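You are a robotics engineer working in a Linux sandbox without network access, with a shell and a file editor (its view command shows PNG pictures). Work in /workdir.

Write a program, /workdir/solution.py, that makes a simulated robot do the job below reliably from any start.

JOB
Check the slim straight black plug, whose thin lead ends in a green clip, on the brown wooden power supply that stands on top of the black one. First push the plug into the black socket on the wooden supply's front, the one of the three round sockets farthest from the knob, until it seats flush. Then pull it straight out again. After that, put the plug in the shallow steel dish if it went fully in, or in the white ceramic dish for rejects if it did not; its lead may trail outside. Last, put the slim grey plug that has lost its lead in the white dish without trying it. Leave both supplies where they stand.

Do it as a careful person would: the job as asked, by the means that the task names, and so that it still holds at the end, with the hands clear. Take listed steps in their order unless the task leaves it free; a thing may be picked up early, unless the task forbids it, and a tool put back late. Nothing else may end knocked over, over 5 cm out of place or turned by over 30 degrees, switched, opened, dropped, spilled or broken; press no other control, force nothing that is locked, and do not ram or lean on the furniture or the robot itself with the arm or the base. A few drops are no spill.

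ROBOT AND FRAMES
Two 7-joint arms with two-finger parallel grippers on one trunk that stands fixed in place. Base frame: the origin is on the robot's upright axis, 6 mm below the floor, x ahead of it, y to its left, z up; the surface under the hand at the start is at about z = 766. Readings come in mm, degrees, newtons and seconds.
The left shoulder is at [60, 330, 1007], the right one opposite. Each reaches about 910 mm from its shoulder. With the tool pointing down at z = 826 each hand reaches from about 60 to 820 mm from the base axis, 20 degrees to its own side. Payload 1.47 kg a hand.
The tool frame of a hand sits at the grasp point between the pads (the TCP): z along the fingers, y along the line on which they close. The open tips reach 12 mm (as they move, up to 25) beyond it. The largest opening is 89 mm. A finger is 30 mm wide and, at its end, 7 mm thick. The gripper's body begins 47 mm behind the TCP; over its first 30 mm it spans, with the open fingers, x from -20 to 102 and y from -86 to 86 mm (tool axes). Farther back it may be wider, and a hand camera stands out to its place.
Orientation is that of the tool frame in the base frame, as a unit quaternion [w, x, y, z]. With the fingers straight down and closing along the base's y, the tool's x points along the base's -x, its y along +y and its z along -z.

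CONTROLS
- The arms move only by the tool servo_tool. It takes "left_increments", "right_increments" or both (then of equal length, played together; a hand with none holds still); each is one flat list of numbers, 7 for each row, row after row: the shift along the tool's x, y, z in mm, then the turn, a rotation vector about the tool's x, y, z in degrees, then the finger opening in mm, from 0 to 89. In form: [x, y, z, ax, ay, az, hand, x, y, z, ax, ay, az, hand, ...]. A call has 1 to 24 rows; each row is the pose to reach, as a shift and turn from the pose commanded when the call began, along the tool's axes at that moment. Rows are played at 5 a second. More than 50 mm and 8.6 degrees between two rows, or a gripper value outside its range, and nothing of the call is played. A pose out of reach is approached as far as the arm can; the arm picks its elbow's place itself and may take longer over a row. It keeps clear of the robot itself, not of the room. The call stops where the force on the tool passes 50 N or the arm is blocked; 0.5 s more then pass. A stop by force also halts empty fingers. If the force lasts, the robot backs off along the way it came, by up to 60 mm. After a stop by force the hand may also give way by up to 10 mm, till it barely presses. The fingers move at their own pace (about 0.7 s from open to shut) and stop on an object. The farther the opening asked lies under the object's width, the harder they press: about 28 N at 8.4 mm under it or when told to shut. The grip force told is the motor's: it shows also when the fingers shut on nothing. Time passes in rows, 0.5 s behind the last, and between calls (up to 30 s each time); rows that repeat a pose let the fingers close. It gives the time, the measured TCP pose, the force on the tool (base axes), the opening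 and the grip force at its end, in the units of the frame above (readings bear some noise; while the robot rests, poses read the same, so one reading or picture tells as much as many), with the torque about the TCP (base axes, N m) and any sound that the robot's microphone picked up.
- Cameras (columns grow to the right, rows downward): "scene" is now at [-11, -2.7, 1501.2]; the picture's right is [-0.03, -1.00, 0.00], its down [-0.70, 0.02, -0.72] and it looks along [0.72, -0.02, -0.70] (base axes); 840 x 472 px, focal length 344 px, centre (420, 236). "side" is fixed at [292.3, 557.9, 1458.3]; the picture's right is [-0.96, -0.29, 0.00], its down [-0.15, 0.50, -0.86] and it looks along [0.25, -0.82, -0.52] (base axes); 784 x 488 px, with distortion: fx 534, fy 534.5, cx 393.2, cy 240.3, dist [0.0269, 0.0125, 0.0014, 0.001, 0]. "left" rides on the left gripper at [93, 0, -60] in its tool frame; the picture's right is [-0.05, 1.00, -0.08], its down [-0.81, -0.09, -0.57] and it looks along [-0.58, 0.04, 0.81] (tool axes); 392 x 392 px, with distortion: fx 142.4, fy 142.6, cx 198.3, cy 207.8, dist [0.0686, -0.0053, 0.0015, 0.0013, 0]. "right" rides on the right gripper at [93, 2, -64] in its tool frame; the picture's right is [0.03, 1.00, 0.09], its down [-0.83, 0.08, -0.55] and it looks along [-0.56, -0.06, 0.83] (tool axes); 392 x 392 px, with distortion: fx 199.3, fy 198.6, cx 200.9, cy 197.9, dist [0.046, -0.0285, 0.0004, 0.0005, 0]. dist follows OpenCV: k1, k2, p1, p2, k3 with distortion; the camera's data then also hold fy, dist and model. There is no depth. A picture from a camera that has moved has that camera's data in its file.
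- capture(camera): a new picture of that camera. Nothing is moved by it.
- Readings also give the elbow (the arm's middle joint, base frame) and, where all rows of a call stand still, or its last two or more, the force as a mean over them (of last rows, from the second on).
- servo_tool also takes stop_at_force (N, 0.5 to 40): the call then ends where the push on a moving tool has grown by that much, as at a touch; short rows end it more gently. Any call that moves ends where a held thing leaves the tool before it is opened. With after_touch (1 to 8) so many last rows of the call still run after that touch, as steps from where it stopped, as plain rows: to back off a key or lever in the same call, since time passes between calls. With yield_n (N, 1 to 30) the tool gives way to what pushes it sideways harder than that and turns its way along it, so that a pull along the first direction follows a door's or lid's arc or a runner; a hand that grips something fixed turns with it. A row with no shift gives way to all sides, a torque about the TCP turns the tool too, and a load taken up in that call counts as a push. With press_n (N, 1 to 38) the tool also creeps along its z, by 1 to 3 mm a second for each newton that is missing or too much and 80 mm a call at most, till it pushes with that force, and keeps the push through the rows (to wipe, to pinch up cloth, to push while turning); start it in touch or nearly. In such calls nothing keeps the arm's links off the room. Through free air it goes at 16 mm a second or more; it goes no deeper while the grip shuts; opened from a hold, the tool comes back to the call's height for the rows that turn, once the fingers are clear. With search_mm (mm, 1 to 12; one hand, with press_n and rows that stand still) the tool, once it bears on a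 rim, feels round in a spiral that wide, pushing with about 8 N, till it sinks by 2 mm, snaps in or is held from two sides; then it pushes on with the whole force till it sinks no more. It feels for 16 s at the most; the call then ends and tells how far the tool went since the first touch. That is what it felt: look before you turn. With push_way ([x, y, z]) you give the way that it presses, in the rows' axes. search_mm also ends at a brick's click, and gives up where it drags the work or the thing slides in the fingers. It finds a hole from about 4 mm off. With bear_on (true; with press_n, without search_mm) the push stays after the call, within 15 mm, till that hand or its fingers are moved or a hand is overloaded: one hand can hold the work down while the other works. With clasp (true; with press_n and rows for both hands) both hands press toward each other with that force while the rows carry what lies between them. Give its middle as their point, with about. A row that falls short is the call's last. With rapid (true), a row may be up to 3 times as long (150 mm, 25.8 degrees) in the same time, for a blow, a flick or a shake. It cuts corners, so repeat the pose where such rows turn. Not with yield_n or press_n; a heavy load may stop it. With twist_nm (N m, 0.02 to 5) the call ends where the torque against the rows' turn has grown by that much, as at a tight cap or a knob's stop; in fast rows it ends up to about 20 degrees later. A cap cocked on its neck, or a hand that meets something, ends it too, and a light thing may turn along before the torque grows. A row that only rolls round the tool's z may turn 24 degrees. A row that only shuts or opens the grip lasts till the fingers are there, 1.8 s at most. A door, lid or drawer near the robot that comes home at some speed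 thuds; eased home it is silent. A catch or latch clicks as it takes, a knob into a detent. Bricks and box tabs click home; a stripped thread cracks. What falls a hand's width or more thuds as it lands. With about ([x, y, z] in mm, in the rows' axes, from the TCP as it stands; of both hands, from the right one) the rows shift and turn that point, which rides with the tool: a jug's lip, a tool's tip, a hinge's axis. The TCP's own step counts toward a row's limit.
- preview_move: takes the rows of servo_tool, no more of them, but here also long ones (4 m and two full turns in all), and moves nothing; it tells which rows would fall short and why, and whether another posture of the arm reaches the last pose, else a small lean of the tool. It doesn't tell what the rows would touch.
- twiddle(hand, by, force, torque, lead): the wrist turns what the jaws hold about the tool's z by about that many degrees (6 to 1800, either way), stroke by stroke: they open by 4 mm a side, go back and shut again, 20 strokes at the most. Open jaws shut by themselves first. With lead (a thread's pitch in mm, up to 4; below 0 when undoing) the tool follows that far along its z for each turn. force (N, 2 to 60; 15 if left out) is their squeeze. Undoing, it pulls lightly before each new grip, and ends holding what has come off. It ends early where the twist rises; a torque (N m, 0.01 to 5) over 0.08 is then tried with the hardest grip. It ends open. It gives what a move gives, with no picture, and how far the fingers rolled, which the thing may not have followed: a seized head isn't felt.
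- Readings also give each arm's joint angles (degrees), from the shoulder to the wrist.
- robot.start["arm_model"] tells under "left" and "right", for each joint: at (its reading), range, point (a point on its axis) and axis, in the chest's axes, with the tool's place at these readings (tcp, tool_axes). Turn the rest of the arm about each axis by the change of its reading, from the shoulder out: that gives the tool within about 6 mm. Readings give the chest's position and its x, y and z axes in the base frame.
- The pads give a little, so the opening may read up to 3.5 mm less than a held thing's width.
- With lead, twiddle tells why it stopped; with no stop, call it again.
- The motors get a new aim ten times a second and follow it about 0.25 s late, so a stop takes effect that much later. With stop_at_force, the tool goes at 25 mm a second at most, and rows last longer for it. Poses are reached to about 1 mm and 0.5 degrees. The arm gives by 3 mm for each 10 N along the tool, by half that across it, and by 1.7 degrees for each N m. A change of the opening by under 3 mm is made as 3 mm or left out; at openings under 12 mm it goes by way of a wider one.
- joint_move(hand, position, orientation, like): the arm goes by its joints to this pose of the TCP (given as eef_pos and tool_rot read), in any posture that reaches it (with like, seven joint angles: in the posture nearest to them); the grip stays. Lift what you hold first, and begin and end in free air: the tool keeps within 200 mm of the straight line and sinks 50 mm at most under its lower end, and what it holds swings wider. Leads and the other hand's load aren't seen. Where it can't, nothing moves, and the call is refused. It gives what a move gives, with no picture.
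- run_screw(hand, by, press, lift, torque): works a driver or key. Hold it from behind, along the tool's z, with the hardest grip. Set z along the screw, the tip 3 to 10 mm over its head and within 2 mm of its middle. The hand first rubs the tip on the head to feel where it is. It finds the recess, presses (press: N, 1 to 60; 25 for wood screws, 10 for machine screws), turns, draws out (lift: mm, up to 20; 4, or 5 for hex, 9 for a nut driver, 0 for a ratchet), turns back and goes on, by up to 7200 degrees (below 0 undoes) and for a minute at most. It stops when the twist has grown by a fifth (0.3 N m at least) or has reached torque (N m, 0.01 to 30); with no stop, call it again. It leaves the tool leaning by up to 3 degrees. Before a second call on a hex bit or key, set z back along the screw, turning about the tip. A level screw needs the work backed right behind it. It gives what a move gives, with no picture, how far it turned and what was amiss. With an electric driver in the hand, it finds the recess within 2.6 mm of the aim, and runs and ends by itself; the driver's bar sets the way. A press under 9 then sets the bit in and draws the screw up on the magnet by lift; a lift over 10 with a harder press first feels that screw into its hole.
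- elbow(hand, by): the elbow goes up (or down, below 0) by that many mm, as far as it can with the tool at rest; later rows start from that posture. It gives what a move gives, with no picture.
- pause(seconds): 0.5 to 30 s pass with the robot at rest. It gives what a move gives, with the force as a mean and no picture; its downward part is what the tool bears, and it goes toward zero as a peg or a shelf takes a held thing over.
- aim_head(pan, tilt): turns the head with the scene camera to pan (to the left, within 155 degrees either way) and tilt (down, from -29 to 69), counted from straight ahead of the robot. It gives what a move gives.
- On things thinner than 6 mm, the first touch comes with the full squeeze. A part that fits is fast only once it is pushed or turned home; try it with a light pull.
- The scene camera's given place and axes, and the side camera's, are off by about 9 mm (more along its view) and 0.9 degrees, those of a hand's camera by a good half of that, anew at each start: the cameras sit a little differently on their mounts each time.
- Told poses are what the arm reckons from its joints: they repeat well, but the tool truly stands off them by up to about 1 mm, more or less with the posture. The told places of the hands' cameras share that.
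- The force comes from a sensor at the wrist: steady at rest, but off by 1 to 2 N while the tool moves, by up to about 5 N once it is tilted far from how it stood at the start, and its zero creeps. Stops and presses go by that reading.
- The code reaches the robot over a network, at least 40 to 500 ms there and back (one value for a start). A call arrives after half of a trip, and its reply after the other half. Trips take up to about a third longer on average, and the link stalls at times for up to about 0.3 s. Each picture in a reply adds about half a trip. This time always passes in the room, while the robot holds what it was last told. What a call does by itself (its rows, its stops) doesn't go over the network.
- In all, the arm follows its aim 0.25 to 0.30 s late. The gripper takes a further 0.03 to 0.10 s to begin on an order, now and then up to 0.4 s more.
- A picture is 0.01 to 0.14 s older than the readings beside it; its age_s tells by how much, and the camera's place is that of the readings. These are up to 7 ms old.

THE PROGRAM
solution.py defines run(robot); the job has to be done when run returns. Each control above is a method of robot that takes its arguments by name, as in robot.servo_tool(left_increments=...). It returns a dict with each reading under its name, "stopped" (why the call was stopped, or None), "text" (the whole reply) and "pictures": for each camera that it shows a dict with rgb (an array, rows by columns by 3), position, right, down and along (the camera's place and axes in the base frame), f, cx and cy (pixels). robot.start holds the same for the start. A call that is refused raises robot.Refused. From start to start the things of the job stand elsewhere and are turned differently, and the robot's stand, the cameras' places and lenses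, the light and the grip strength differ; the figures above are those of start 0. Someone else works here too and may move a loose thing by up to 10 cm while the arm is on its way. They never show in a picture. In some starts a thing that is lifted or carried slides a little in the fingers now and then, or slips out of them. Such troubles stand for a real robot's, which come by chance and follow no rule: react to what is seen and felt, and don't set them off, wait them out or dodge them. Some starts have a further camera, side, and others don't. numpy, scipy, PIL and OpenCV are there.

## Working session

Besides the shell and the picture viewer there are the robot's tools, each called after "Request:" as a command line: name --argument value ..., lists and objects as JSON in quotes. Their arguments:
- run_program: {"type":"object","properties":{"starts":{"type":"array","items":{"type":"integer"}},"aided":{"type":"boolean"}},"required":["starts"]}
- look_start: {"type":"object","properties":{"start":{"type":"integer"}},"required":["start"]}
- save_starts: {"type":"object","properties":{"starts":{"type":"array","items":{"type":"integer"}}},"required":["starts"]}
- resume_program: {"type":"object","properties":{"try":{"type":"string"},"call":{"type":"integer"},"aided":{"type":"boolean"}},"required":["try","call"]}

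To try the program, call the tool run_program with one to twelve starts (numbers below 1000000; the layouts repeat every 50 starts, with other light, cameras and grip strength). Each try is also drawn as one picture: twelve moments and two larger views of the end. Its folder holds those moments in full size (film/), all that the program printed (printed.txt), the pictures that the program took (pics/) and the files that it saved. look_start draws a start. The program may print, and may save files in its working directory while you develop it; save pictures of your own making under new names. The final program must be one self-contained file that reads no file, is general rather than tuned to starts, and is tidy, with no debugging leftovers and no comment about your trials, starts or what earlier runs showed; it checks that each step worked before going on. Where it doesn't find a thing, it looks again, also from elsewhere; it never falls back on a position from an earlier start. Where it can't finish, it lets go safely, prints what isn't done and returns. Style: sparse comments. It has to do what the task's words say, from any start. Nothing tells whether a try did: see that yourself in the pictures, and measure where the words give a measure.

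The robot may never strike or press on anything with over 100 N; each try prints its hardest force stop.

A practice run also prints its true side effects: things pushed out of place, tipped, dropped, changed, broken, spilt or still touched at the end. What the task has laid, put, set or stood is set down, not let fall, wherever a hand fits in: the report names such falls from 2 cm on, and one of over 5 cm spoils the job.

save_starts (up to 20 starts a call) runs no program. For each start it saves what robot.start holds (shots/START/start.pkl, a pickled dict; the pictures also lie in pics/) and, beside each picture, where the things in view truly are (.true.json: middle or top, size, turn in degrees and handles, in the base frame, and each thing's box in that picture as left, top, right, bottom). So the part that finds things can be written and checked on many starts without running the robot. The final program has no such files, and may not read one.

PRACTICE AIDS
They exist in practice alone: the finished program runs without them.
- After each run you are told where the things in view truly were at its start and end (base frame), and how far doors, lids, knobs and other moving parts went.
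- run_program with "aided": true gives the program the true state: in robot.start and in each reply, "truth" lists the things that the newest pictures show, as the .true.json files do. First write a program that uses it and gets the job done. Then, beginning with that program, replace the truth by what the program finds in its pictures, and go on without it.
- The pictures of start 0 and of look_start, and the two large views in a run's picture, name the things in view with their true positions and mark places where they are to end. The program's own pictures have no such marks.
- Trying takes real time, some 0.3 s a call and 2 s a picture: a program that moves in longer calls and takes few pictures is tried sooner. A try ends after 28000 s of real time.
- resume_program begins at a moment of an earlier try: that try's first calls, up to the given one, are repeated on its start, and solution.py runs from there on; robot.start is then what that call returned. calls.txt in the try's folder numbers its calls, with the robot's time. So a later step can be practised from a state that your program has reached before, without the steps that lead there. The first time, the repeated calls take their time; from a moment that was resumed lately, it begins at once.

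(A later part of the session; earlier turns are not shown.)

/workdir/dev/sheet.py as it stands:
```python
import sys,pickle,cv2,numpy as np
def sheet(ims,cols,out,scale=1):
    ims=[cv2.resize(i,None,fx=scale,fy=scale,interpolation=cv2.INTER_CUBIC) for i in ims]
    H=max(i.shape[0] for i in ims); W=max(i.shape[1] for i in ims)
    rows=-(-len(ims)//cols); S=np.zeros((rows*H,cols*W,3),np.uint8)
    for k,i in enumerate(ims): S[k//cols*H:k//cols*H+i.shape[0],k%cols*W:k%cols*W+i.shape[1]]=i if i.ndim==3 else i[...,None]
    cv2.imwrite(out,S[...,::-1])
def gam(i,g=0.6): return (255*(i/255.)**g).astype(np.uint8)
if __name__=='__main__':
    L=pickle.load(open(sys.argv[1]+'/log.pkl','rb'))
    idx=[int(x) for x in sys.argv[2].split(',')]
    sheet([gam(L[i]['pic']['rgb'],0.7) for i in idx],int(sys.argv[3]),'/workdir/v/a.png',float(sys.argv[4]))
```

View /workdir/v/a.png

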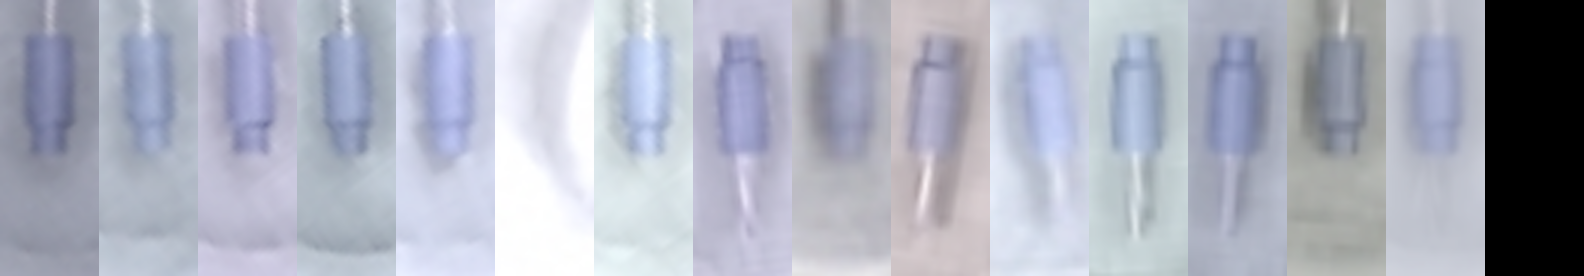

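```bash
cd /workdir; ls; cat mk.sh; wc -l dev/*.py; cat dev/wrap.py
```

```text
dev
mk.sh
pics
runs
shots
solution.py
start0
tab.py
v
#!/bin/sh
cd /workdir && cat dev/vision.py dev/motion.py $1 dev/wrap.py > solution.py && python -c "import solution"
   64 dev/cal.py
   13 dev/data.py
   20 dev/e1.py
   17 dev/e2.py
   24 dev/e3.py
   28 dev/e4.py
   14 dev/e5.py
   18 dev/e6.py
   45 dev/e7.py
   22 dev/e8.py
   26 dev/e9.py
   23 dev/geo.py
    5 dev/jt.py
   48 dev/lib0.py
  498 dev/motion.py
  307 dev/motion_v1.py
   12 dev/sheet.py
   15 dev/t1.py
   15 dev/t2.py
   10 dev/t3.py
    9 dev/t4.py
   23 dev/t5.py
  285 dev/vision.py
   45 dev/wrap.py
   11 dev/x1.py
 1597 total


# ---- development wrapper ----
import pickle, sys, traceback, time
np.set_printoptions(precision=2, suppress=True, linewidth=200, legacy='1.25')
_P = None
class _Proxy:
    def __init__(s, r):
        s.r = r; s.start = r.start; s.Refused = r.Refused; s.st = dict(r.start); s.T = {}; s.log = []; s.J = []; s.n = 0; s.out = open('trace.txt', 'w'); s.note(r.start)
    def note(s, o):
        s.st.update(o)
        t = o.get('truth')
        if t and o.get('pictures'):
            for x in (t['things'] if isinstance(t, dict) else t): s.T[x['name']] = dict(x, n=s.n)
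    def pose(s, h):
        return np.array(s.st[h + '_eef_pos'], float), Rotation.from_quat(np.roll(s.st[h + '_tool_rot'], -1)).as_matrix()
    def __getattr__(s, name):
        def call(tag=None, **kw):
            o = getattr(s.r, name)(**kw); s.n += 1; s.note(o)
            ex = [l for l in o['text'].split('\n') if l and not l.startswith(('left', 'right', 'chest', 'head', 'clock'))]
            if name != 'capture': s.J.append((s.n, sys._getframe(2).f_code.co_name + '/' + sys._getframe(3).f_code.co_name, {h: (s.pose(h), s.st[h + '_joint angles'], s.st[h + '_elbow']) for h in ('left', 'right')}))
            if name == 'capture':
                f = sys._getframe(1); names = []
                while f and len(names) < 3: names.append(f.f_code.co_name); f = f.f_back
                s.log.append(dict(tag=tag or '/'.join(names), n=s.n, cam=kw['camera'], pic=o['pictures'][kw['camera']], L=s.pose('left'), R=s.pose('right'), T=dict(s.T), gap=(s.st['left_finger_gap'], s.st['right_finger_gap'])))
            elif ex and 'as much as was asked' not in ex[0]: trace('   >>', name, ' | '.join(ex)[:330])
            return {k: v for k, v in o.items() if k != 'truth'}
        return call
def trace(*a):
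    print(f"[{_P.n} p{len(_P.log) - 1} t{_P.st['clock']:.0f}]", *[round(float(x), 2) if isinstance(x, (float, np.floating)) else x for x in a], file=_P.out, flush=True)
def peek(tag):
    if not _P.T: return
    _P.capture(tag=tag, camera='right'); p, R = _P.pose('right')
    t = min((_P.T[n] for n in ('straight black plug', 'straight grey plug') if n in _P.T), key=lambda t: np.linalg.norm(t['centre'] - p))
    w = _P.T['wooden power supply']
    trace('   TRUTH', tag, t['name'][9:14], t['centre'], t['yaw'], t['tilt'], 'in tool', (t['centre'] - p) @ R, 'fresh' if t['n'] == _P.n else 'OLD', 'supply', w['centre'], w['yaw'])
_run = run
def run(robot):
    global _P
    _P = _Proxy(robot); t0 = time.process_time()
    try: _run(_P)
    except Exception: trace(traceback.format_exc()[-600:]); print(traceback.format_exc()[-200:])
    trace('end cpu', time.process_time() - t0)
    pickle.dump(_P.J, open('joints.pkl', 'wb'))
    pickle.dump(_P.log, open('log.pkl', 'wb'))
```

```bash
cd /workdir; cat dev/vision.py
```

```text
"""Try the black plug in the wooden supply's black socket, then sort both plugs into the dishes.

Lengths are in mm, angles in degrees and forces in N.
"""
import contextlib
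import itertools
from collections import namedtuple

import cv2
import numpy as np
from scipy.optimize import minimize
from scipy.spatial.transform import Rotation

X, Y, Z = np.eye(3)

# Shapes. The supply's frame has its origin at the black socket, x into the case and y to the left.
BROWN, DARK, PALE, PINK = (140, 100, 85), (70, 70, 76), (190, 190, 195), (235, 185, 175)
WOOD, CLOTH, GLAZE = (100, 90, 83), (205, 205, 185), (220, 220, 224)
METAL, RUBBER, SLATE = (205, 205, 210), (84, 85, 94), (170, 172, 210)
FRONT = (-106.4, 24, -10.8, 53.5)
SOCKET_HEIGHT, CASE_TOP, CASE_ROLL = 156, 55, 2.7
Part = namedtuple('Part', 'y z half_y half_z is_round height colour')
FRONT_PARTS = (
    Part(0, 0, 4.3, 4.3, True, 2.8, DARK),
    Part(-25.9, 0, 5, 5, True, 2.8, (185, 80, 80)),
    Part(-58.8, 0, 5, 5, True, 2.8, (105, 108, 140)),
    Part(-15.4, 30.3, 22.8, 12.4, False, 2, DARK),
    Part(-57.1, 23.5, 7.6, 3.5, False, 1, (95, 95, 98)),
    Part(-80.5, 37.4, 8.2, 9.9, False, 2, (170, 170, 170)),
    Part(-83.5, 9, 7.5, 7.5, True, 13, DARK),
)
FRONT_MARKS = (
    Part(0, 0, 3, 3, True, 2.8, (140, 140, 140)),
    Part(0, 0, 2, 2, True, 2.8, DARK),
    Part(-25.9, 0, 3, 3, True, 2.8, (170, 150, 150)),
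    Part(-25.9, 0, 2, 2, True, 2.8, DARK),
    Part(-58.8, 0, 3, 3, True, 2.8, (150, 150, 155)),
    Part(-58.8, 0, 2, 2, True, 2.8, DARK),
    Part(-57.1, 24.2, 6, 1.3, False, 1, PALE),
)
# A plug's sections run back from its tip: (from, to, radius, colour). A sighting counts from the given score on.
Plug = namedtuple('Plug', 'name sections length radius score')
BLACK = Plug('black plug', ((0, 14.5, 2, METAL), (14.5, 33, 4.2, RUBBER), (33, 42, 3, RUBBER), (42, 60, 1, RUBBER)),
             42, 4.4, 0.72)
GREY = Plug('grey plug', ((0, 13.5, 2, METAL), (13.5, 28, 4.4, SLATE), (28, 33.5, 3.3, SLATE)), 33, 4.2, 0.85)
Dish = namedtuple('Dish', 'name radius height floor_radius lean score')
STEEL = Dish('steel dish', 49.5, 19, 37, 48, 0.9)
WHITE = Dish('white dish', 37.5, 35, 25, 25, 0.9)
DISH_FLOOR = 2.5

# The hand, in its tool frame: the front and rear corner of the shut fingertips, and its outline.
CORNERS = np.array([[15, 0, 25], [-15, 0, 25]])
HAND_POINTS = np.array([(x, side * y, z) for xs, y, z in (
    ((-15, 0, 15), 16, 25), ((-15, 15), 16, 10), ((-15, 15), 20, -5), ((-15, 15), 32, -25),
    ((-20, 40), 60, -47), ((102,), 25, -47), ((-62,), 20, -80)) for x in xs for side in (-1, 0, 1)])
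# What a hand holds: its tip and direction in the tool frame, and the lean at which it was taken.
Load = namedtuple('Load', 'plug tip way lean')

ROUGH_TABLE, SAFE_HEIGHT = 762, 100
LEFT_SHOULDER = np.array([60, 330])
LEFT_REST, RIGHT_REST = np.array([300, 330, 1200]), np.array([410, -200, 1000])
ELBOW_OUT = [-80, 60, 100, 125, -50, 80, -35]
GRIP_LEAN, PLUG_ROLL, BARE_LENGTH = 55, 48, 16.5
FRONT_SCORE, MOST_PUSH, TOO_CLOSE = 0.42, 31, 100


def turn(axis, degrees):
    return Rotation.from_rotvec(np.multiply(axis, degrees), degrees=True).as_matrix()


def ahead(heading):
    return turn(Z, heading) @ X


def grid(*ranges):
    return np.stack(np.meshgrid(*ranges, indexing='ij'), -1).astype(float)


def span(half, step):
    return np.arange(-(half // step), half // step + 1) * step


def ranked(found):
    return sorted(found, key=lambda item: -item[1])


def blur(image, sigma):
    return cv2.GaussianBlur(np.float32(image), (0, 0), sigma)


def likeness(seen, model):
    """Normalised correlation of colour lists, damped where the picture is featureless."""
    seen = seen - seen.mean(-2, keepdims=True)
    model = model - model.mean(0)
    spread = (seen ** 2).mean((-1, -2)) + 16
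    return (seen * model).mean((-1, -2)) / np.sqrt(spread * (model ** 2).mean())


def climb(score, start, steps):
    """The nearest maximum of score and its value; entries whose step is 0 stay fixed."""
    basis = np.diag(np.array(steps, float))[np.flatnonzero(steps)]
    simplex = np.vstack([np.zeros(len(basis)), np.eye(len(basis))])
    best = minimize(lambda v: -score(start + v @ basis), simplex[0], method='Nelder-Mead',
                    options=dict(initial_simplex=simplex, xatol=0.02, fatol=1e-5, maxfev=600))
    return start + best.x @ basis, -best.fun


class View:
    """A picture that can be sampled at points of the base frame."""

    def __init__(self, picture, shift=0):
        self.image = np.float32(255 * (picture['rgb'] / 255) ** 0.6)
        self.eye = np.array(picture['position'], float) + shift
        self.axes = np.column_stack([picture[key] for key in ('right', 'down', 'along')])
        self.focal = picture['f'], picture.get('fy', picture['f'])
        self.centre = picture['cx'], picture['cy']
        self.dist = picture.get('dist', [0] * 5)

    def sample(self, points):
        local = (points - self.eye) @ self.axes
        depth = np.maximum(local[..., 2], 1)
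        x, y = local[..., 0] / depth, local[..., 1] / depth
        k1, k2, p1, p2, k3 = self.dist
        r = np.minimum(x * x + y * y, 2.5)
        gain = 1 + r * (k1 + r * (k2 + r * k3)) + 2 * np.clip(p1 * y + p2 * x, -0.1, 0.1)
        u = self.focal[0] * (x * gain + p2 * r) + self.centre[0]
        v = self.focal[1] * (y * gain + p1 * r) + self.centre[1]
        maps = [np.float32(m).reshape(-1, m.shape[-1]) for m in (u, v)]
        return cv2.remap(self.image, *maps, cv2.INTER_LINEAR, borderValue=WOOD).reshape(points.shape)

    def pixel_size(self, point):
        return np.linalg.norm(point - self.eye) / self.focal[0]


def finger_outline(gap):
    """Points on the fingertips' outline in the tool frame, and the way outward at each."""
    tip = np.array([0, gap / 2, np.sqrt(55 ** 2 - (gap / 2 - 9) ** 2) - 31])
    edges = (((15.5, 2.5, 0), (15.5, 6.5, 0), (0.7, 0, 0.7)), ((15.5, 7, -1), (15.5, 7, -9), (0, 1, 0)),
             ((12, 0, -1), (-12, 0, -1), (0, -0.7, 0.7)), ((-15, 0, -4), (-15, 0, -22), (-0.7, -0.7, 0)))
    points = np.vstack([np.linspace(a, b, 10) + tip for a, b, _ in edges])
    outward = np.repeat([way for _, _, way in edges], 10, axis=0)
    return np.vstack([points, points * [1, -1, 1]]), np.vstack([outward, outward * [1, -1, 1]])


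def find_mount(shots):
    """How far the hand camera sits from its told place (tool axes), by the fingers it sees."""
    mount = np.zeros(3)
    for half, step, width in ((18, 1.5, 1.6), (2.5, 0.5, 0.8), (0.8, 0.1, 0.6)):
        tries = mount + grid(*[span(half, step)] * 3).reshape(-1, 1, 3)
        score = 0
        for view, (place, axes), gap in shots:
            points, outward = finger_outline(gap)
            outer, inner = (view.sample(place + (points + side * outward - tries) @ axes.T).mean(-1)
                            for side in (width, -width))
            score = score + np.tanh((outer - inner) * width / 100).mean(1) / len(shots)
        mount = tries[score.argmax(), 0]
    return mount, score.max()


def supply_axes(pose):
    return turn(Z, pose[3]) @ turn(X, CASE_ROLL)


def paint_front(points, eye):
    """Colours seen from eye at points of the supply's front plane, both in the supply's frame."""
    colours = np.full(points.shape, BROWN, np.float32)
    slope = (eye - points) / -eye[0]
    layers = [(part, level) for part in FRONT_PARTS for level in np.linspace(0, part.height, 7)]
    for part, level in layers + [(mark, mark.height) for mark in FRONT_MARKS]:
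        off = abs((points + level * slope)[..., 1:] - [part.y, part.z]) / [part.half_y, part.half_z]
        colours[(np.linalg.norm(off, axis=-1) if part.is_round else off.max(-1)) < 1] = part.colour
    return colours


def stack_model():
    """Coloured points on the wooden supply's front and top and on the black supply's front."""
    front = grid([0], np.arange(-103, 24, 5), np.arange(-5, 53, 7)).reshape(-1, 3)
    top = grid(np.arange(6, 172, 20), np.arange(-99, 20, 11.6), [CASE_TOP]).reshape(-1, 3)
    below = grid([-9], np.arange(-70, 10, 12), np.arange(-130, -12, 16)).reshape(-1, 3)
    colours = (paint_front(front, np.array([-500, -40, 350])),
               np.where(abs(top[:, 1:2] + 41) < 52, PINK, (125, 100, 108)),
               np.where((below[:, 1:2] > -54) & (below[:, 2:] < -24), (170, 170, 175), DARK))
    return np.vstack([front, top, below]), np.vstack(colours)


def find_stack(view, places, yaws, free_height):
    """Rough pose (x, y, z, yaw) of the wooden supply among the given ones, and its score."""
    points, colours = stack_model()
    found = []
    places = places.reshape(-1, 1, 3)
    for yaw, some in itertools.product(yaws, np.array_split(places, 1 + len(places) // 1000)):
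        scores = likeness(view.sample(some + points @ supply_axes([0, 0, 0, yaw]).T), colours)
        found.append((scores.max(), *some[scores.argmax(), 0], yaw))
    return climb(lambda pose: likeness(view.sample(pose[:3] + points @ supply_axes(pose).T), colours),
                 np.array(max(found)[1:]), (4, 4, 4 * free_height, 3))


def fit_front(views, pose, free_turn):
    """Exact pose of the wooden supply from the parts on its front, and its score."""
    step = 0.4
    points = grid([0], np.arange(*FRONT[:2], step), np.arange(*FRONT[2:], step))[0]
    sparse = points[::2, ::2]
    patches = [(abs(sparse[..., 1:] - [part.y, part.z]) < [part.half_y + 4, part.half_z + 4]).all(-1)
               for part in FRONT_PARTS[:-1]]
    used = np.any(patches, axis=0)
    sparse, patches = sparse[used], [patch[used] for patch in patches]

    def score(pose):
        seen = [view.sample(pose[:3] + sparse @ supply_axes(pose).T) for view in views]
        return np.mean([likeness(a[patch], b[patch]) for a, b in zip(seen, models) for patch in patches])

    for sigma in (2, 0.7, 0.7):
        eyes = [(view.eye - pose[:3]) @ supply_axes(pose) for view in views]
        models = [blur(paint_front(points, eye), sigma / step)[::2, ::2][used] for eye in eyes]
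        pose, quality = climb(score, pose, sigma * np.array([1, 1, 1, free_turn]))
    return pose, quality


def find_dish(view, dish, places):
    """The place among the given ones where the dish's rim shows best, and its score."""
    outward = np.array([ahead(heading) for heading in range(0, 360, 10)])

    def score(feet, width):
        rim = feet[..., None, :] + dish.height * Z
        inner, outer = (view.sample(rim + outward * (dish.radius + side)) for side in (-width, width))
        floor = view.sample(feet[..., None, :] + outward * 0.7 * dish.floor_radius + dish.height / 2 * Z)
        edge = np.tanh((inner - outer) @ [-0.5, 0, 1.5] / 20).mean(-1)
        bright = np.tanh((floor - outer)[..., 2] / 20).mean(-1)
        return np.minimum(edge, bright) + edge / 10

    places = places.reshape(-1, 3)
    scores = np.concatenate([score(some, 4) for some in np.array_split(places, 1 + len(places) // 5000)])
    near = places[scores.argmax()] + grid(span(6, 0.5), span(6, 0.5), [0]).reshape(-1, 3)
    scores = (score(near, 4) + score(near, 1.5)) / 2
    return near[scores.argmax()], scores.max()


def shades(colours):
    """Brightness and blueness; the latter shows a dark plug on dark wood even in shadow."""
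    blueness = 250 * np.log((colours[..., 2] + 20) / (colours[..., 0] + 20))
    return np.stack([colours.mean(-1), blueness], -1)


def plug_model(plug, ground, step, sigma):
    """Points round a plug whose tip is at the origin and points along x, and its contrast there."""
    fine = grid(np.arange(-plug.length - 6, 7, step / 3), span(8, step)[0] + np.arange(-1, 6 * (8 // step) + 2) * step / 3, [0])[:, :, 0]
    colours = np.full(fine.shape, ground, np.float32)
    for start, end, radius, colour in plug.sections:
        colours[(-fine[..., 0] >= start) & (-fine[..., 0] < end) & (abs(fine[..., 1]) < radius)] = colour
    model = shades(blur(colours, 3 * sigma / step)[1::3, 1::3])
    return fine[1::3, 1::3], model - model.mean(1, keepdims=True)


def match_plug(seen, model):
    """Correlation of the model with each window of seen, plain and normalised across the plug."""
    rows, cols = model.shape[:2]
    match = cv2.matchTemplate(seen, model, cv2.TM_CCORR) / model.size / model.std()
    mean, square = (cv2.blur(a, (cols, 1), anchor=(0, 0)) for a in (seen, seen ** 2))
    spread = cv2.blur((square - mean ** 2).mean(-1), (1, rows), anchor=(0, 0))
    return match, match / np.sqrt(spread[:match.shape[0], :match.shape[1]] + 16)


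def find_plugs(view, plug, ground, centre, reach, count=1):
    """The likeliest poses (tip x, y, z and heading) of a plug lying level with centre, with their scores."""
    sigma = 0.6 * view.pixel_size(centre)
    step = np.clip(1.3 * sigma, 1, 1.6)
    points, model = plug_model(plug, ground, step, max(sigma, 0.9))
    area = grid(span(reach + 30, step), span(reach + 10, step), [0])[:, :, 0]
    peaks = []
    for heading in range(0, 360, 10):
        match = match_plug(shades(view.sample(centre + area @ turn(Z, heading).T)), model)[1]
        top = np.argwhere(match >= cv2.dilate(match, np.ones((15, 15))))
        for i, j in top[np.argsort(-match[tuple(top.T)])[:count]]:
            peaks.append((match[i, j], *(centre + turn(Z, heading) @ (area[i, j] - points[0, 0])), heading))
    points, model = plug_model(plug, ground, 0.5, sigma)

    def scores(pose):
        return np.ravel(match_plug(shades(view.sample(pose[:3] + points @ turn(Z, pose[3]).T)), model))

    found = []
    for peak in sorted(peaks, reverse=True):
        if len(found) < count and all(np.linalg.norm(pose[:3] - peak[1:4]) > 40 for pose, _ in found):
            pose = climb(lambda pose: scores(pose).clip(0).prod(), np.array(peak[1:]), (1, 1, 0, 4))[0]
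            found.append((pose, scores(pose)[1]))
    return found
```

```bash
cd /workdir; cat dev/motion.py
```

```text
def tool_axes(heading, lean):
    """The tool pointing down, leaning towards heading, with its camera on the upper side."""
    return turn(Z, heading) @ turn(Y, -lean) @ np.diag([1, -1, -1])


def nearest_turn(degrees, period=360):
    return (degrees + period / 2) % period - period / 2


def middle(thing, pose):
    return pose[:3] - thing.length / 2 * ahead(pose[3]) if isinstance(thing, Plug) else pose


def grasp_pose(plug, pose, heading, lean):
    """Where the hand pinches a lying plug, with its fingertips on the ground."""
    axes = tool_axes(heading, lean)
    front, rear = CORNERS @ axes.T
    way = ahead(heading)
    if lean == GRIP_LEAN:
        place = pose[:3] - (front @ way + BARE_LENGTH) * way
    else:
        place = middle(plug, pose) - (rear @ way + (10 if lean else 15)) * way
    return place - (rear[2] + plug.radius) * Z, axes


class Setback(Exception):
    """A step did not work and may be tried again."""


class Slipped(Setback):
    """The held plug left the fingers."""


class Hand:
    def __init__(self, robot, readings, side):
        self.robot, self.readings, self.side = robot, readings, side
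        self.opening = 89
        self.load = None
        self.mount = np.zeros(3)
        self.sounds = ''

    def read(self, name):
        return np.array(self.readings[f'{self.side}_{name}'], float)

    @property
    def place(self):
        return self.read('eef_pos')

    @property
    def axes(self):
        return Rotation.from_quat(np.roll(self.read('tool_rot'), -1)).as_matrix()

    @property
    def force(self):
        return self.read('wrist_force')

    @property
    def gap(self):
        return float(self.read('finger_gap'))

    def view(self):
        self.readings.update(self.robot.capture(camera=self.side))
        return View(self.readings['pictures'][self.side], self.axes @ self.mount)

    def rows(self, place, axes, step, degrees):
        way = np.r_[(place - self.place) @ self.axes,
                    Rotation.from_matrix(self.axes.T @ axes).as_rotvec(degrees=True)]
        count = int(max(np.linalg.norm(way[:3]) / step, np.linalg.norm(way[3:]) / degrees)) + 1
        return [[*way * (row + 1) / count, self.opening] for row in range(count)]

    def send(self, control, rows, **options):
        return control(**{f'{self.side}_increments': np.ravel(rows[:24]).tolist()}, **options)

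    def can_reach(self, place, axes):
        return 'fall short' not in self.send(self.robot.preview_move, self.rows(place, axes, 60, 10))['text']

    def move(self, place=None, axes=None, opening=None, step=45, still=0, **options):
        """Go in a straight line; tells whether the move was stopped."""
        place = self.place if place is None else place
        axes = self.axes if axes is None else axes
        self.opening = self.opening if opening is None else opening
        for _ in range(4):
            rows = self.rows(place, axes, step, 8)
            reply = self.send(self.robot.servo_tool, rows + rows[-1:] * still, **options)
            self.readings.update(reply)
            self.sounds += ' '.join(line for line in reply['text'].splitlines() if 'heard' in line)
            if self.load and self.gap < 3.5:
                lost = self.load.plug
                self.release()
                raise Slipped(f'the {lost.name} left the fingers')
            if reply['stopped'] or len(rows) <= 24:
                break
        return bool(reply['stopped'])

    def shift(self, way, **options):
        return self.move(self.place + way, **options)

    def go(self, place, axes, opening=None, within=3):
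        """Move through free air and make sure that the pose was reached."""
        for _ in range(3):
            stopped = self.move(place, axes, opening)
            off = np.linalg.norm(self.place - place) + 30 * np.linalg.norm(self.axes - axes)
            if off < within or stopped:
                break
        if off > max(within, 6):
            raise Setback(f'the {self.side} hand did not reach {np.round(place)}')

    def touch(self, way, step=0.8, force=3):
        return self.shift(way, step=step, stop_at_force=force)

    def press(self, way, force, still, **options):
        self.move(still=still, press_n=force, push_way=(way @ self.axes).tolist(), **options)

    def lower(self, place, axes):
        """Feel the way down to a pose on the ground; tells how far above it the hand met something."""
        if not self.move(place + 8 * Z, axes, step=3, stop_at_force=4):
            self.move(place + 7 * Z, axes)
        if not self.touch((place[2] - self.place[2] - 10) * Z):
            raise Setback('the hand found no ground')
        return self.place[2] - place[2]

    def grip(self, load):
        self.move(opening=0, still=3)
        trace('grip', self.gap, self.read('gripper_force'))
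        if not 5 < self.gap < 11.5:
            self.release()
            raise Setback(f'the fingers missed the {load.plug.name}')
        self.load = load

    def release(self):
        self.load = None
        self.move(opening=15, still=2)


class Job:
    def __init__(self, robot):
        self.robot = robot
        self.readings = dict(robot.start)
        self.left, self.right = (Hand(robot, self.readings, side) for side in ('left', 'right'))
        self.table = ROUGH_TABLE
        self.supply = None
        self.seen = {}
        self.first_place = None
        self.bumps = []
        self.tries = 0
        self.seated = False

    # Getting about

    def on_table(self, point, height=0):
        return np.array([point[0], point[1], self.table + height])

    def rise(self, height=SAFE_HEIGHT):
        if self.right.place[2] < self.table + height - 5:
            self.right.move(self.on_table(self.right.place, height), step=25)

    def unwind(self):
        """Raise the empty right hand and bring its arm into the posture that reaches all of the work."""
        hand = self.right
        axes = tool_axes(80, 15)
        self.rise()
        hand.move(RIGHT_REST, axes)
        trace('rest', hand.read('joint angles'))
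        if abs(hand.read('joint angles') - ELBOW_OUT).max() > 45:
            orientation = np.roll(Rotation.from_matrix(axes).as_quat(), 1).tolist()
            with contextlib.suppress(self.robot.Refused):
                self.readings.update(self.robot.joint_move(hand='right', position=RIGHT_REST.tolist(),
                                                           orientation=orientation, like=ELBOW_OUT))
            trace('unwound', hand.read('joint angles'))

    # Looking

    def spot_supply(self):
        places = grid(np.arange(500, 950, 8), np.arange(-450, 350, 8), [ROUGH_TABLE + SOCKET_HEIGHT])
        for pan, tilt, yaws in ((-3, 46, 15), (-25, 38, 45), (20, 38, 45)):
            self.robot.aim_head(pan=pan, tilt=tilt)
            view = View(self.robot.capture(camera='scene')['pictures']['scene'])
            pose, score = find_stack(view, places, span(yaws, 15), False)
            trace('scene stack', pose, score)
            if score > 0.7:
                return pose
        raise Setback('the wooden supply was not found')

    def find_supply(self):
        hand = self.right
        self.left.move(LEFT_REST, tool_axes(180, 0))
        hand.move(np.array([330, -380, 1200]), tool_axes(90, 0))
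        pose = self.spot_supply()

        def look_from(offset, lean, opening):
            hand.move(pose[:3] + turn(Z, pose[3]) @ offset, tool_axes(pose[3], lean), opening, still=2)
            return hand.view()

        hand.mount = np.zeros(3)
        places = pose[:3] + grid(span(85, 5), span(40, 5), span(25, 5))
        pose, score = find_stack(look_from([-210, -40, 50], 75, 89), places, [pose[3]], True)
        trace('hand stack', pose, score)
        if score < 0.6:
            raise Setback('the hand camera does not show the wooden supply')
        shots = [(look_from(offset, 65, opening), (hand.place, hand.axes), hand.gap)
                 for offset, opening in (([-150, -30, 0], 89), ([-105, -30, -35], 50))]
        hand.mount, score = find_mount(shots)
        trace('mount', hand.mount, score)
        views = [view for view, *_ in shots]
        for view in views:
            view.eye += hand.axes @ hand.mount
        pose[:3] += hand.axes @ hand.mount
        pose, _ = fit_front(views[:1], pose, True)
        pose, score = fit_front(views + [look_from([-100, 30, -35], 65, 20)], pose, True)
        trace('front', pose, score)
        hand.shift(-80 * ahead(pose[3]) + 50 * Z)
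        if score < FRONT_SCORE:
            raise Setback('the sockets were not found')
        self.supply, self.table = pose, pose[2] - SOCKET_HEIGHT
        self.unwind()

    def look_down(self, point, height, back):
        """A picture from above with the point ahead of the fingers, taken clear of the supplies."""
        place, heading = self.on_table(point, height), 90
        if point[0] > self.supply[0] - 130:
            place[0], heading = min(point[0], self.supply[0] - 110 + back), 0
        self.rise()
        self.right.move(place - back * ahead(heading), tool_axes(heading, 33))
        return self.right.view()

    def sightings(self, view, thing, centre, reach, grounds=(WOOD, CLOTH), count=1):
        """Likely poses of a thing near centre with their scores, the best first."""
        if isinstance(thing, Dish):
            return [find_dish(view, thing, self.on_table(centre) + grid(span(reach, 3), span(reach, 3), [0]))]
        centre = self.on_table(centre, thing.radius)
        return ranked(found for ground in grounds for found in find_plugs(view, thing, ground, centre, reach, count))

    def sweep(self, things, grounds):
        found = {thing: [] for thing in things}
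        for y in (50, -150, -350):
            view = self.look_down([440, y], 190, 130)
            for thing in things:
                found[thing] = ranked(found[thing] + self.sightings(view, thing, [440, y], 220, grounds, 2))
        for thing in things:
            trace('survey', thing.name, *[(p[:2].round().tolist(), round(float(q), 2)) for p, q in found[thing][:4]])
        return found

    def survey(self):
        for thing, found in self.sweep([STEEL, WHITE, GREY, BLACK], [WOOD]).items():
            self.seen[thing] = middle(thing, found[0][0])

    def guesses(self, thing):
        last = self.seen[thing]
        yield last
        found = self.sightings(self.look_down(last, 170, 140), thing, last, 150, count=2)
        trace('wide', thing.name, *[(p.round().tolist(), round(float(q), 2)) for p, q in found])
        yield from (middle(thing, pose) for pose, _ in found)
        yield from (middle(thing, pose) for pose, _ in self.sweep([thing], (WOOD, CLOTH))[thing][:6])

    def locate(self, thing):
        """Look for a thing where it was last seen, then around there, then all over the table."""
        for guess in self.guesses(thing):
            view = self.look_down(guess, 110, 80)
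            pose, score = self.sightings(view, thing, guess, 45)[0]
            trace('locate', thing.name, pose, score)
            if score > thing.score:
                self.seen[thing] = middle(thing, pose)
                for dish in {STEEL, WHITE} - {thing}:
                    place, score = self.sightings(view, dish, pose, 150)[0]
                    if score > dish.score:
                        self.seen[dish] = place
                return pose
        raise Setback(f'the {thing.name} was not found')

    def lies_in(self, plug, dish):
        centre = self.locate(dish)
        pose, score = self.sightings(self.look_down(centre, 85, 65), plug, centre, 30, [GLAZE])[0]
        off = np.linalg.norm((middle(plug, pose) - centre)[:2])
        trace('in dish', plug.name, dish.name, off, score)
        return score > 0.6 and off < dish.floor_radius - 3

    # Picking up and setting down

    def clashes(self, plug, place, axes):
        """How many points of the hand would lie inside known things at this pose."""
        points = place + HAND_POINTS @ axes.T
        rounds = [(self.seen[dish], dish.radius + 2, dish.height + 2) for dish in (STEEL, WHITE)]
        rounds += [(self.seen[GREY if plug is BLACK else BLACK], 22, 10)] + [(bump, 30, 10) for bump in self.bumps]
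        count = sum(np.sum((np.linalg.norm(points[:, :2] - centre[:2], axis=1) < radius)
                           & (points[:, 2] < self.table + height)) for centre, radius, height in rounds)
        local = (points - self.supply[:3]) @ supply_axes(self.supply)
        return count + TOO_CLOSE * np.sum(((local > [-28, -190, -200]) & (local < [200, 35, CASE_TOP + 10])).all(1))

    def pick(self, plug, pose, heading, lean):
        hand = self.right
        place, axes = grasp_pose(plug, pose, heading, lean)
        hand.go(place + 45 * Z, axes, 22)
        hand.move(place + 22 * Z, axes, step=4, stop_at_force=4)
        close, score = self.sightings(hand.view(), plug, middle(plug, pose), 10)[0]
        trace('close', plug.name, close, score)
        if score < 0.55 or np.linalg.norm(close[:3] - pose[:3]) > 10:
            raise Setback(f'the {plug.name} is no longer where it was')
        place, axes = grasp_pose(plug, close, heading + nearest_turn(close[3] - pose[3], 180), lean)
        hand.opening = 19
        height = hand.lower(place, axes)
        trace('touch', hand.place - place)
        if height > 7:
            self.bumps.append(middle(plug, close))
            raise Setback(f'something is in the way beside the {plug.name}')
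        tip = close[:3] + height * Z - hand.place
        hand.grip(Load(plug, tip @ hand.axes * [1, 0, 1], ahead(close[3]) @ axes, lean))
        peek('gripped')
        self.rise()

    def pick_from_above(self, plug, pose, best_heading=60):
        """Take a plug only to carry it; tells the heading of the hand."""
        heading = best_heading + nearest_turn(pose[3] - best_heading, 180)
        grasps = [(heading, 0), (heading, 20), (heading, 40)]
        counts = [self.clashes(plug, *grasp_pose(plug, pose, *grasp)) for grasp in grasps]
        trace('grasps', heading, counts)
        if min(counts) >= TOO_CLOSE:
            raise Setback(f'the {plug.name} lies too close to the supplies')
        self.pick(plug, pose, *grasps[np.argmin(counts)])
        return heading

    def set_down(self, spot, axes, dish=None):
        hand = self.right
        plug, tip, way, _ = hand.load
        lowest = min((axes @ tip)[2] - 2, (axes @ CORNERS[1])[2])
        place = self.on_table(spot - axes @ (tip - way * plug.length / 2), (DISH_FLOOR if dish else 0) - lowest)
        hand.go(place + 55 * Z, axes)
        if dish:
            centre, score = self.sightings(hand.view(), dish, spot, 6)[0]
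            trace('over dish', centre - spot, score)
            if score < 0.4 or np.linalg.norm(centre - spot) > 8:
                raise Setback(f'the {dish.name} is no longer where it was')
        peek('over')
        if hand.lower(place, axes) > 25:
            raise Setback(f'something is in the way under the {plug.name}')
        trace('set down', hand.place - place)
        hand.release()
        self.seen[plug] = spot
        self.rise()

    def lay_clear(self, pose):
        """Move the black plug to where the leaning hand can take it from behind."""
        spin = np.clip(nearest_turn(80 - pose[3]), -90, 90)
        heading = pose[3] + spin

        def cost(spot):
            tip = spot + BLACK.length / 2 * ahead(heading)
            room = sum(self.clashes(BLACK, *grasp_pose(BLACK, tip + side * X, heading, GRIP_LEAN)) for side in (-12, 12))
            return room, np.linalg.norm(spot - self.first_place)

        spot = min(self.first_place + grid(np.arange(-60, 31, 15), span(60, 15), [0]).reshape(-1, 3), key=cost)
        self.set_down(spot, tool_axes(self.pick_from_above(BLACK, pose, 45 - spin / 2) + spin, self.right.load.lean))

    def take_black(self):
        for _ in range(4):
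            pose = self.locate(BLACK)
            if self.first_place is None:
                self.first_place = self.seen[BLACK]
            grasp = grasp_pose(BLACK, pose, pose[3], GRIP_LEAN)
            trace('clashes', self.clashes(BLACK, *grasp))
            if abs(nearest_turn(pose[3] - 55)) < 75 and not self.clashes(BLACK, *grasp) and self.right.can_reach(*grasp):
                return self.pick(BLACK, pose, pose[3], GRIP_LEAN)
            self.lay_clear(pose)
        raise Setback('there is no room to take the black plug from behind')

    # Trying the plug

    @contextlib.contextmanager
    def supply_held(self):
        """Bear down on the wooden supply with the left hand, as it slides under a light push."""
        hand = self.left
        spot = self.supply[:3] + supply_axes(self.supply) @ [28, -6, CASE_TOP]
        reach = spot[:2] - LEFT_SHOULDER
        heading = np.degrees(np.arctan2(reach[1], reach[0]))
        axes = tool_axes(heading - 12, 72) @ turn(Z, -30)
        place = spot - axes @ CORNERS[1]
        halfway = np.array([430, 220, 1130]), tool_axes(-100, 30)
        hand.move(*halfway, 0)
        try:
            hand.go(place + 25 * Z - 120 * axes[:, 2], axes)
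            hand.go(place + 14 * Z, axes, within=14)
            idle = hand.force
            if not hand.touch(-24 * Z, 1.2, 4):
                raise Setback('the left hand did not meet the top of the supply')
            # A stretched arm pushes outward as it bears down, so the push leans back a little.
            for moment in (19500, 17000, 15000):
                force = min(moment / np.linalg.norm(reach), 26)
                hand.press(turn(Z, heading) @ turn(Y, 6) @ -Z, force, 11, bear_on=True)
                trace('left press', force, hand.force - idle, hand.place - place)
                if (hand.force - idle)[2] > 0.7 * force:
                    break
            else:
                raise Setback('the supply is not held down')
            yield
        finally:
            hand.shift(50 * Z, step=6)
            hand.move(place + 30 * Z - 120 * axes[:, 2], axes)
            hand.move(*halfway)
            hand.move(LEFT_REST, tool_axes(180, 0))

    def aim_plug(self, depth, within=3):
        way = ahead(self.supply[3])
        axes = turn(way, PLUG_ROLL) @ tool_axes(self.supply[3], GRIP_LEAN)
        self.right.go(self.supply[:3] + depth * way - axes @ self.right.load.tip, axes, within=within)

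    def depth(self):
        hand = self.right
        return (hand.place + hand.axes @ hand.load.tip - self.supply[:3]) @ ahead(self.supply[3])

    def push_home(self, way, idle):
        hand = self.right
        for _ in range(14):
            snapped = 'snap' in hand.sounds
            hand.shift(1.4 * way, still=1)
            trace('push', (hand.place - self.supply[:3]) @ turn(Z, self.supply[3]), hand.force - idle, self.left.force)
            if snapped or (idle - hand.force) @ way > MOST_PUSH:
                break
        self.seated |= 'snap' in hand.sounds

    def push_in(self, way, idle):
        hand = self.right
        hand.touch(19 * way)
        trace('in', self.depth(), hand.force - idle)
        if self.depth() < 7:
            hand.press(way, 8, 3, search_mm=5)
            trace('search', self.depth(), hand.force - idle)
        if self.depth() > 3:
            self.push_home(way, idle)
        peek('pushed')

    def pull_out(self, way, idle):
        hand = self.right
        for _ in range(16):
            hand.shift(-3 * way)
            self.seated |= 'pop' in hand.sounds
            trace('pull', self.depth(), hand.force - idle)
            if self.depth() < -3:
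                break
        hand.shift(-70 * way, step=10)

    def try_black(self):
        hand = self.right
        if not hand.load:
            self.take_black()
        self.rise(170)
        self.aim_plug(-70)
        with self.supply_held():
            peek('carried')
            views = [hand.view()]
            self.aim_plug(-24)
            pose, score = fit_front(views + [hand.view()], self.supply, False)
            trace('refit', pose, score)
            if score < FRONT_SCORE:
                raise Setback('the sockets are no longer where they were')
            self.supply, way = pose, ahead(pose[3])
            self.aim_plug(-7, within=0.5)
            hand.sounds, idle = '', hand.force
            self.push_in(way, idle)
            self.pull_out(way, idle)
        self.tries += 1
        hand.move(hand.place - 70 * way + 20 * Z, tool_axes(45, 10))
        trace('turned down', hand.read('joint angles'))
        if not self.seated and self.tries < 3:
            self.set_down(self.first_place, tool_axes(90, GRIP_LEAN))
            raise Setback('the black plug did not go fully in')

    # Sorting

    def sort(self, plug):
        dish = STEEL if plug is BLACK and self.seated else WHITE
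        if not self.right.load:
            self.unwind()
            self.pick_from_above(plug, self.locate(plug))
        spot = self.locate(dish)
        self.set_down(spot, tool_axes(90, min(self.right.load.lean, dish.lean)), dish)
        if not self.lies_in(plug, dish):
            raise Setback(f'the {plug.name} is not in the {dish.name}')

    def persist(self, step, *args):
        for tries_left in range(5, -1, -1):
            try:
                return step(*args)
            except (Setback, self.robot.Refused) as trouble:
                print('Setback:', trouble)
                trace('SETBACK', trouble)
                if not tries_left:
                    raise


def run(robot):
    job = Job(robot)
    job.persist(job.find_supply)
    job.persist(job.survey)
    job.persist(job.try_black)
    job.persist(job.sort, BLACK)
    job.persist(job.sort, GREY)
    job.rise(250)
```

```bash
cd /workdir; cat dev/sm.sh; cat dev/data.py
```

```text
#!/bin/sh
# usage: sm.sh RUN PATTERN [width]
for d in $(ls -d /workdir/runs/$1_start* | sort -t t -k3 -n); do echo "== ${d##*start}: $(grep -E "$2" $d/trace.txt | sed -E 's/^\[([0-9]+) p[0-9-]+ t[0-9]+\] /\1 /' | tr -s ' ' | cut -c1-${3:-150} | tr '\n' ';')"; done
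import pickle,glob,numpy as np,cv2
from sheet import sheet,gam
np.set_printoptions(precision=2,suppress=True,linewidth=170)
def load(run='010'):
    D={}
    for f in glob.glob(f'/workdir/runs/{run}_start*/log.pkl'):
        D[int(f.split('start')[1].split('/')[0])]={e['tag']:e for e in pickle.load(open(f,'rb'))}
    return dict(sorted(D.items()))
def logs(run):
    return dict(sorted((int(f.split('start')[1].split('/')[0]),pickle.load(open(f,'rb'))) for f in glob.glob(f'/workdir/runs/{run}_start*/log.pkl')))
def mount(run,s):
    l=[x for x in open(f'/workdir/runs/{run}_start{s}/trace.txt') if '] mount' in x][-1]
    return np.array(l.split('mount [')[1].split(']')[0].split(),float)
```

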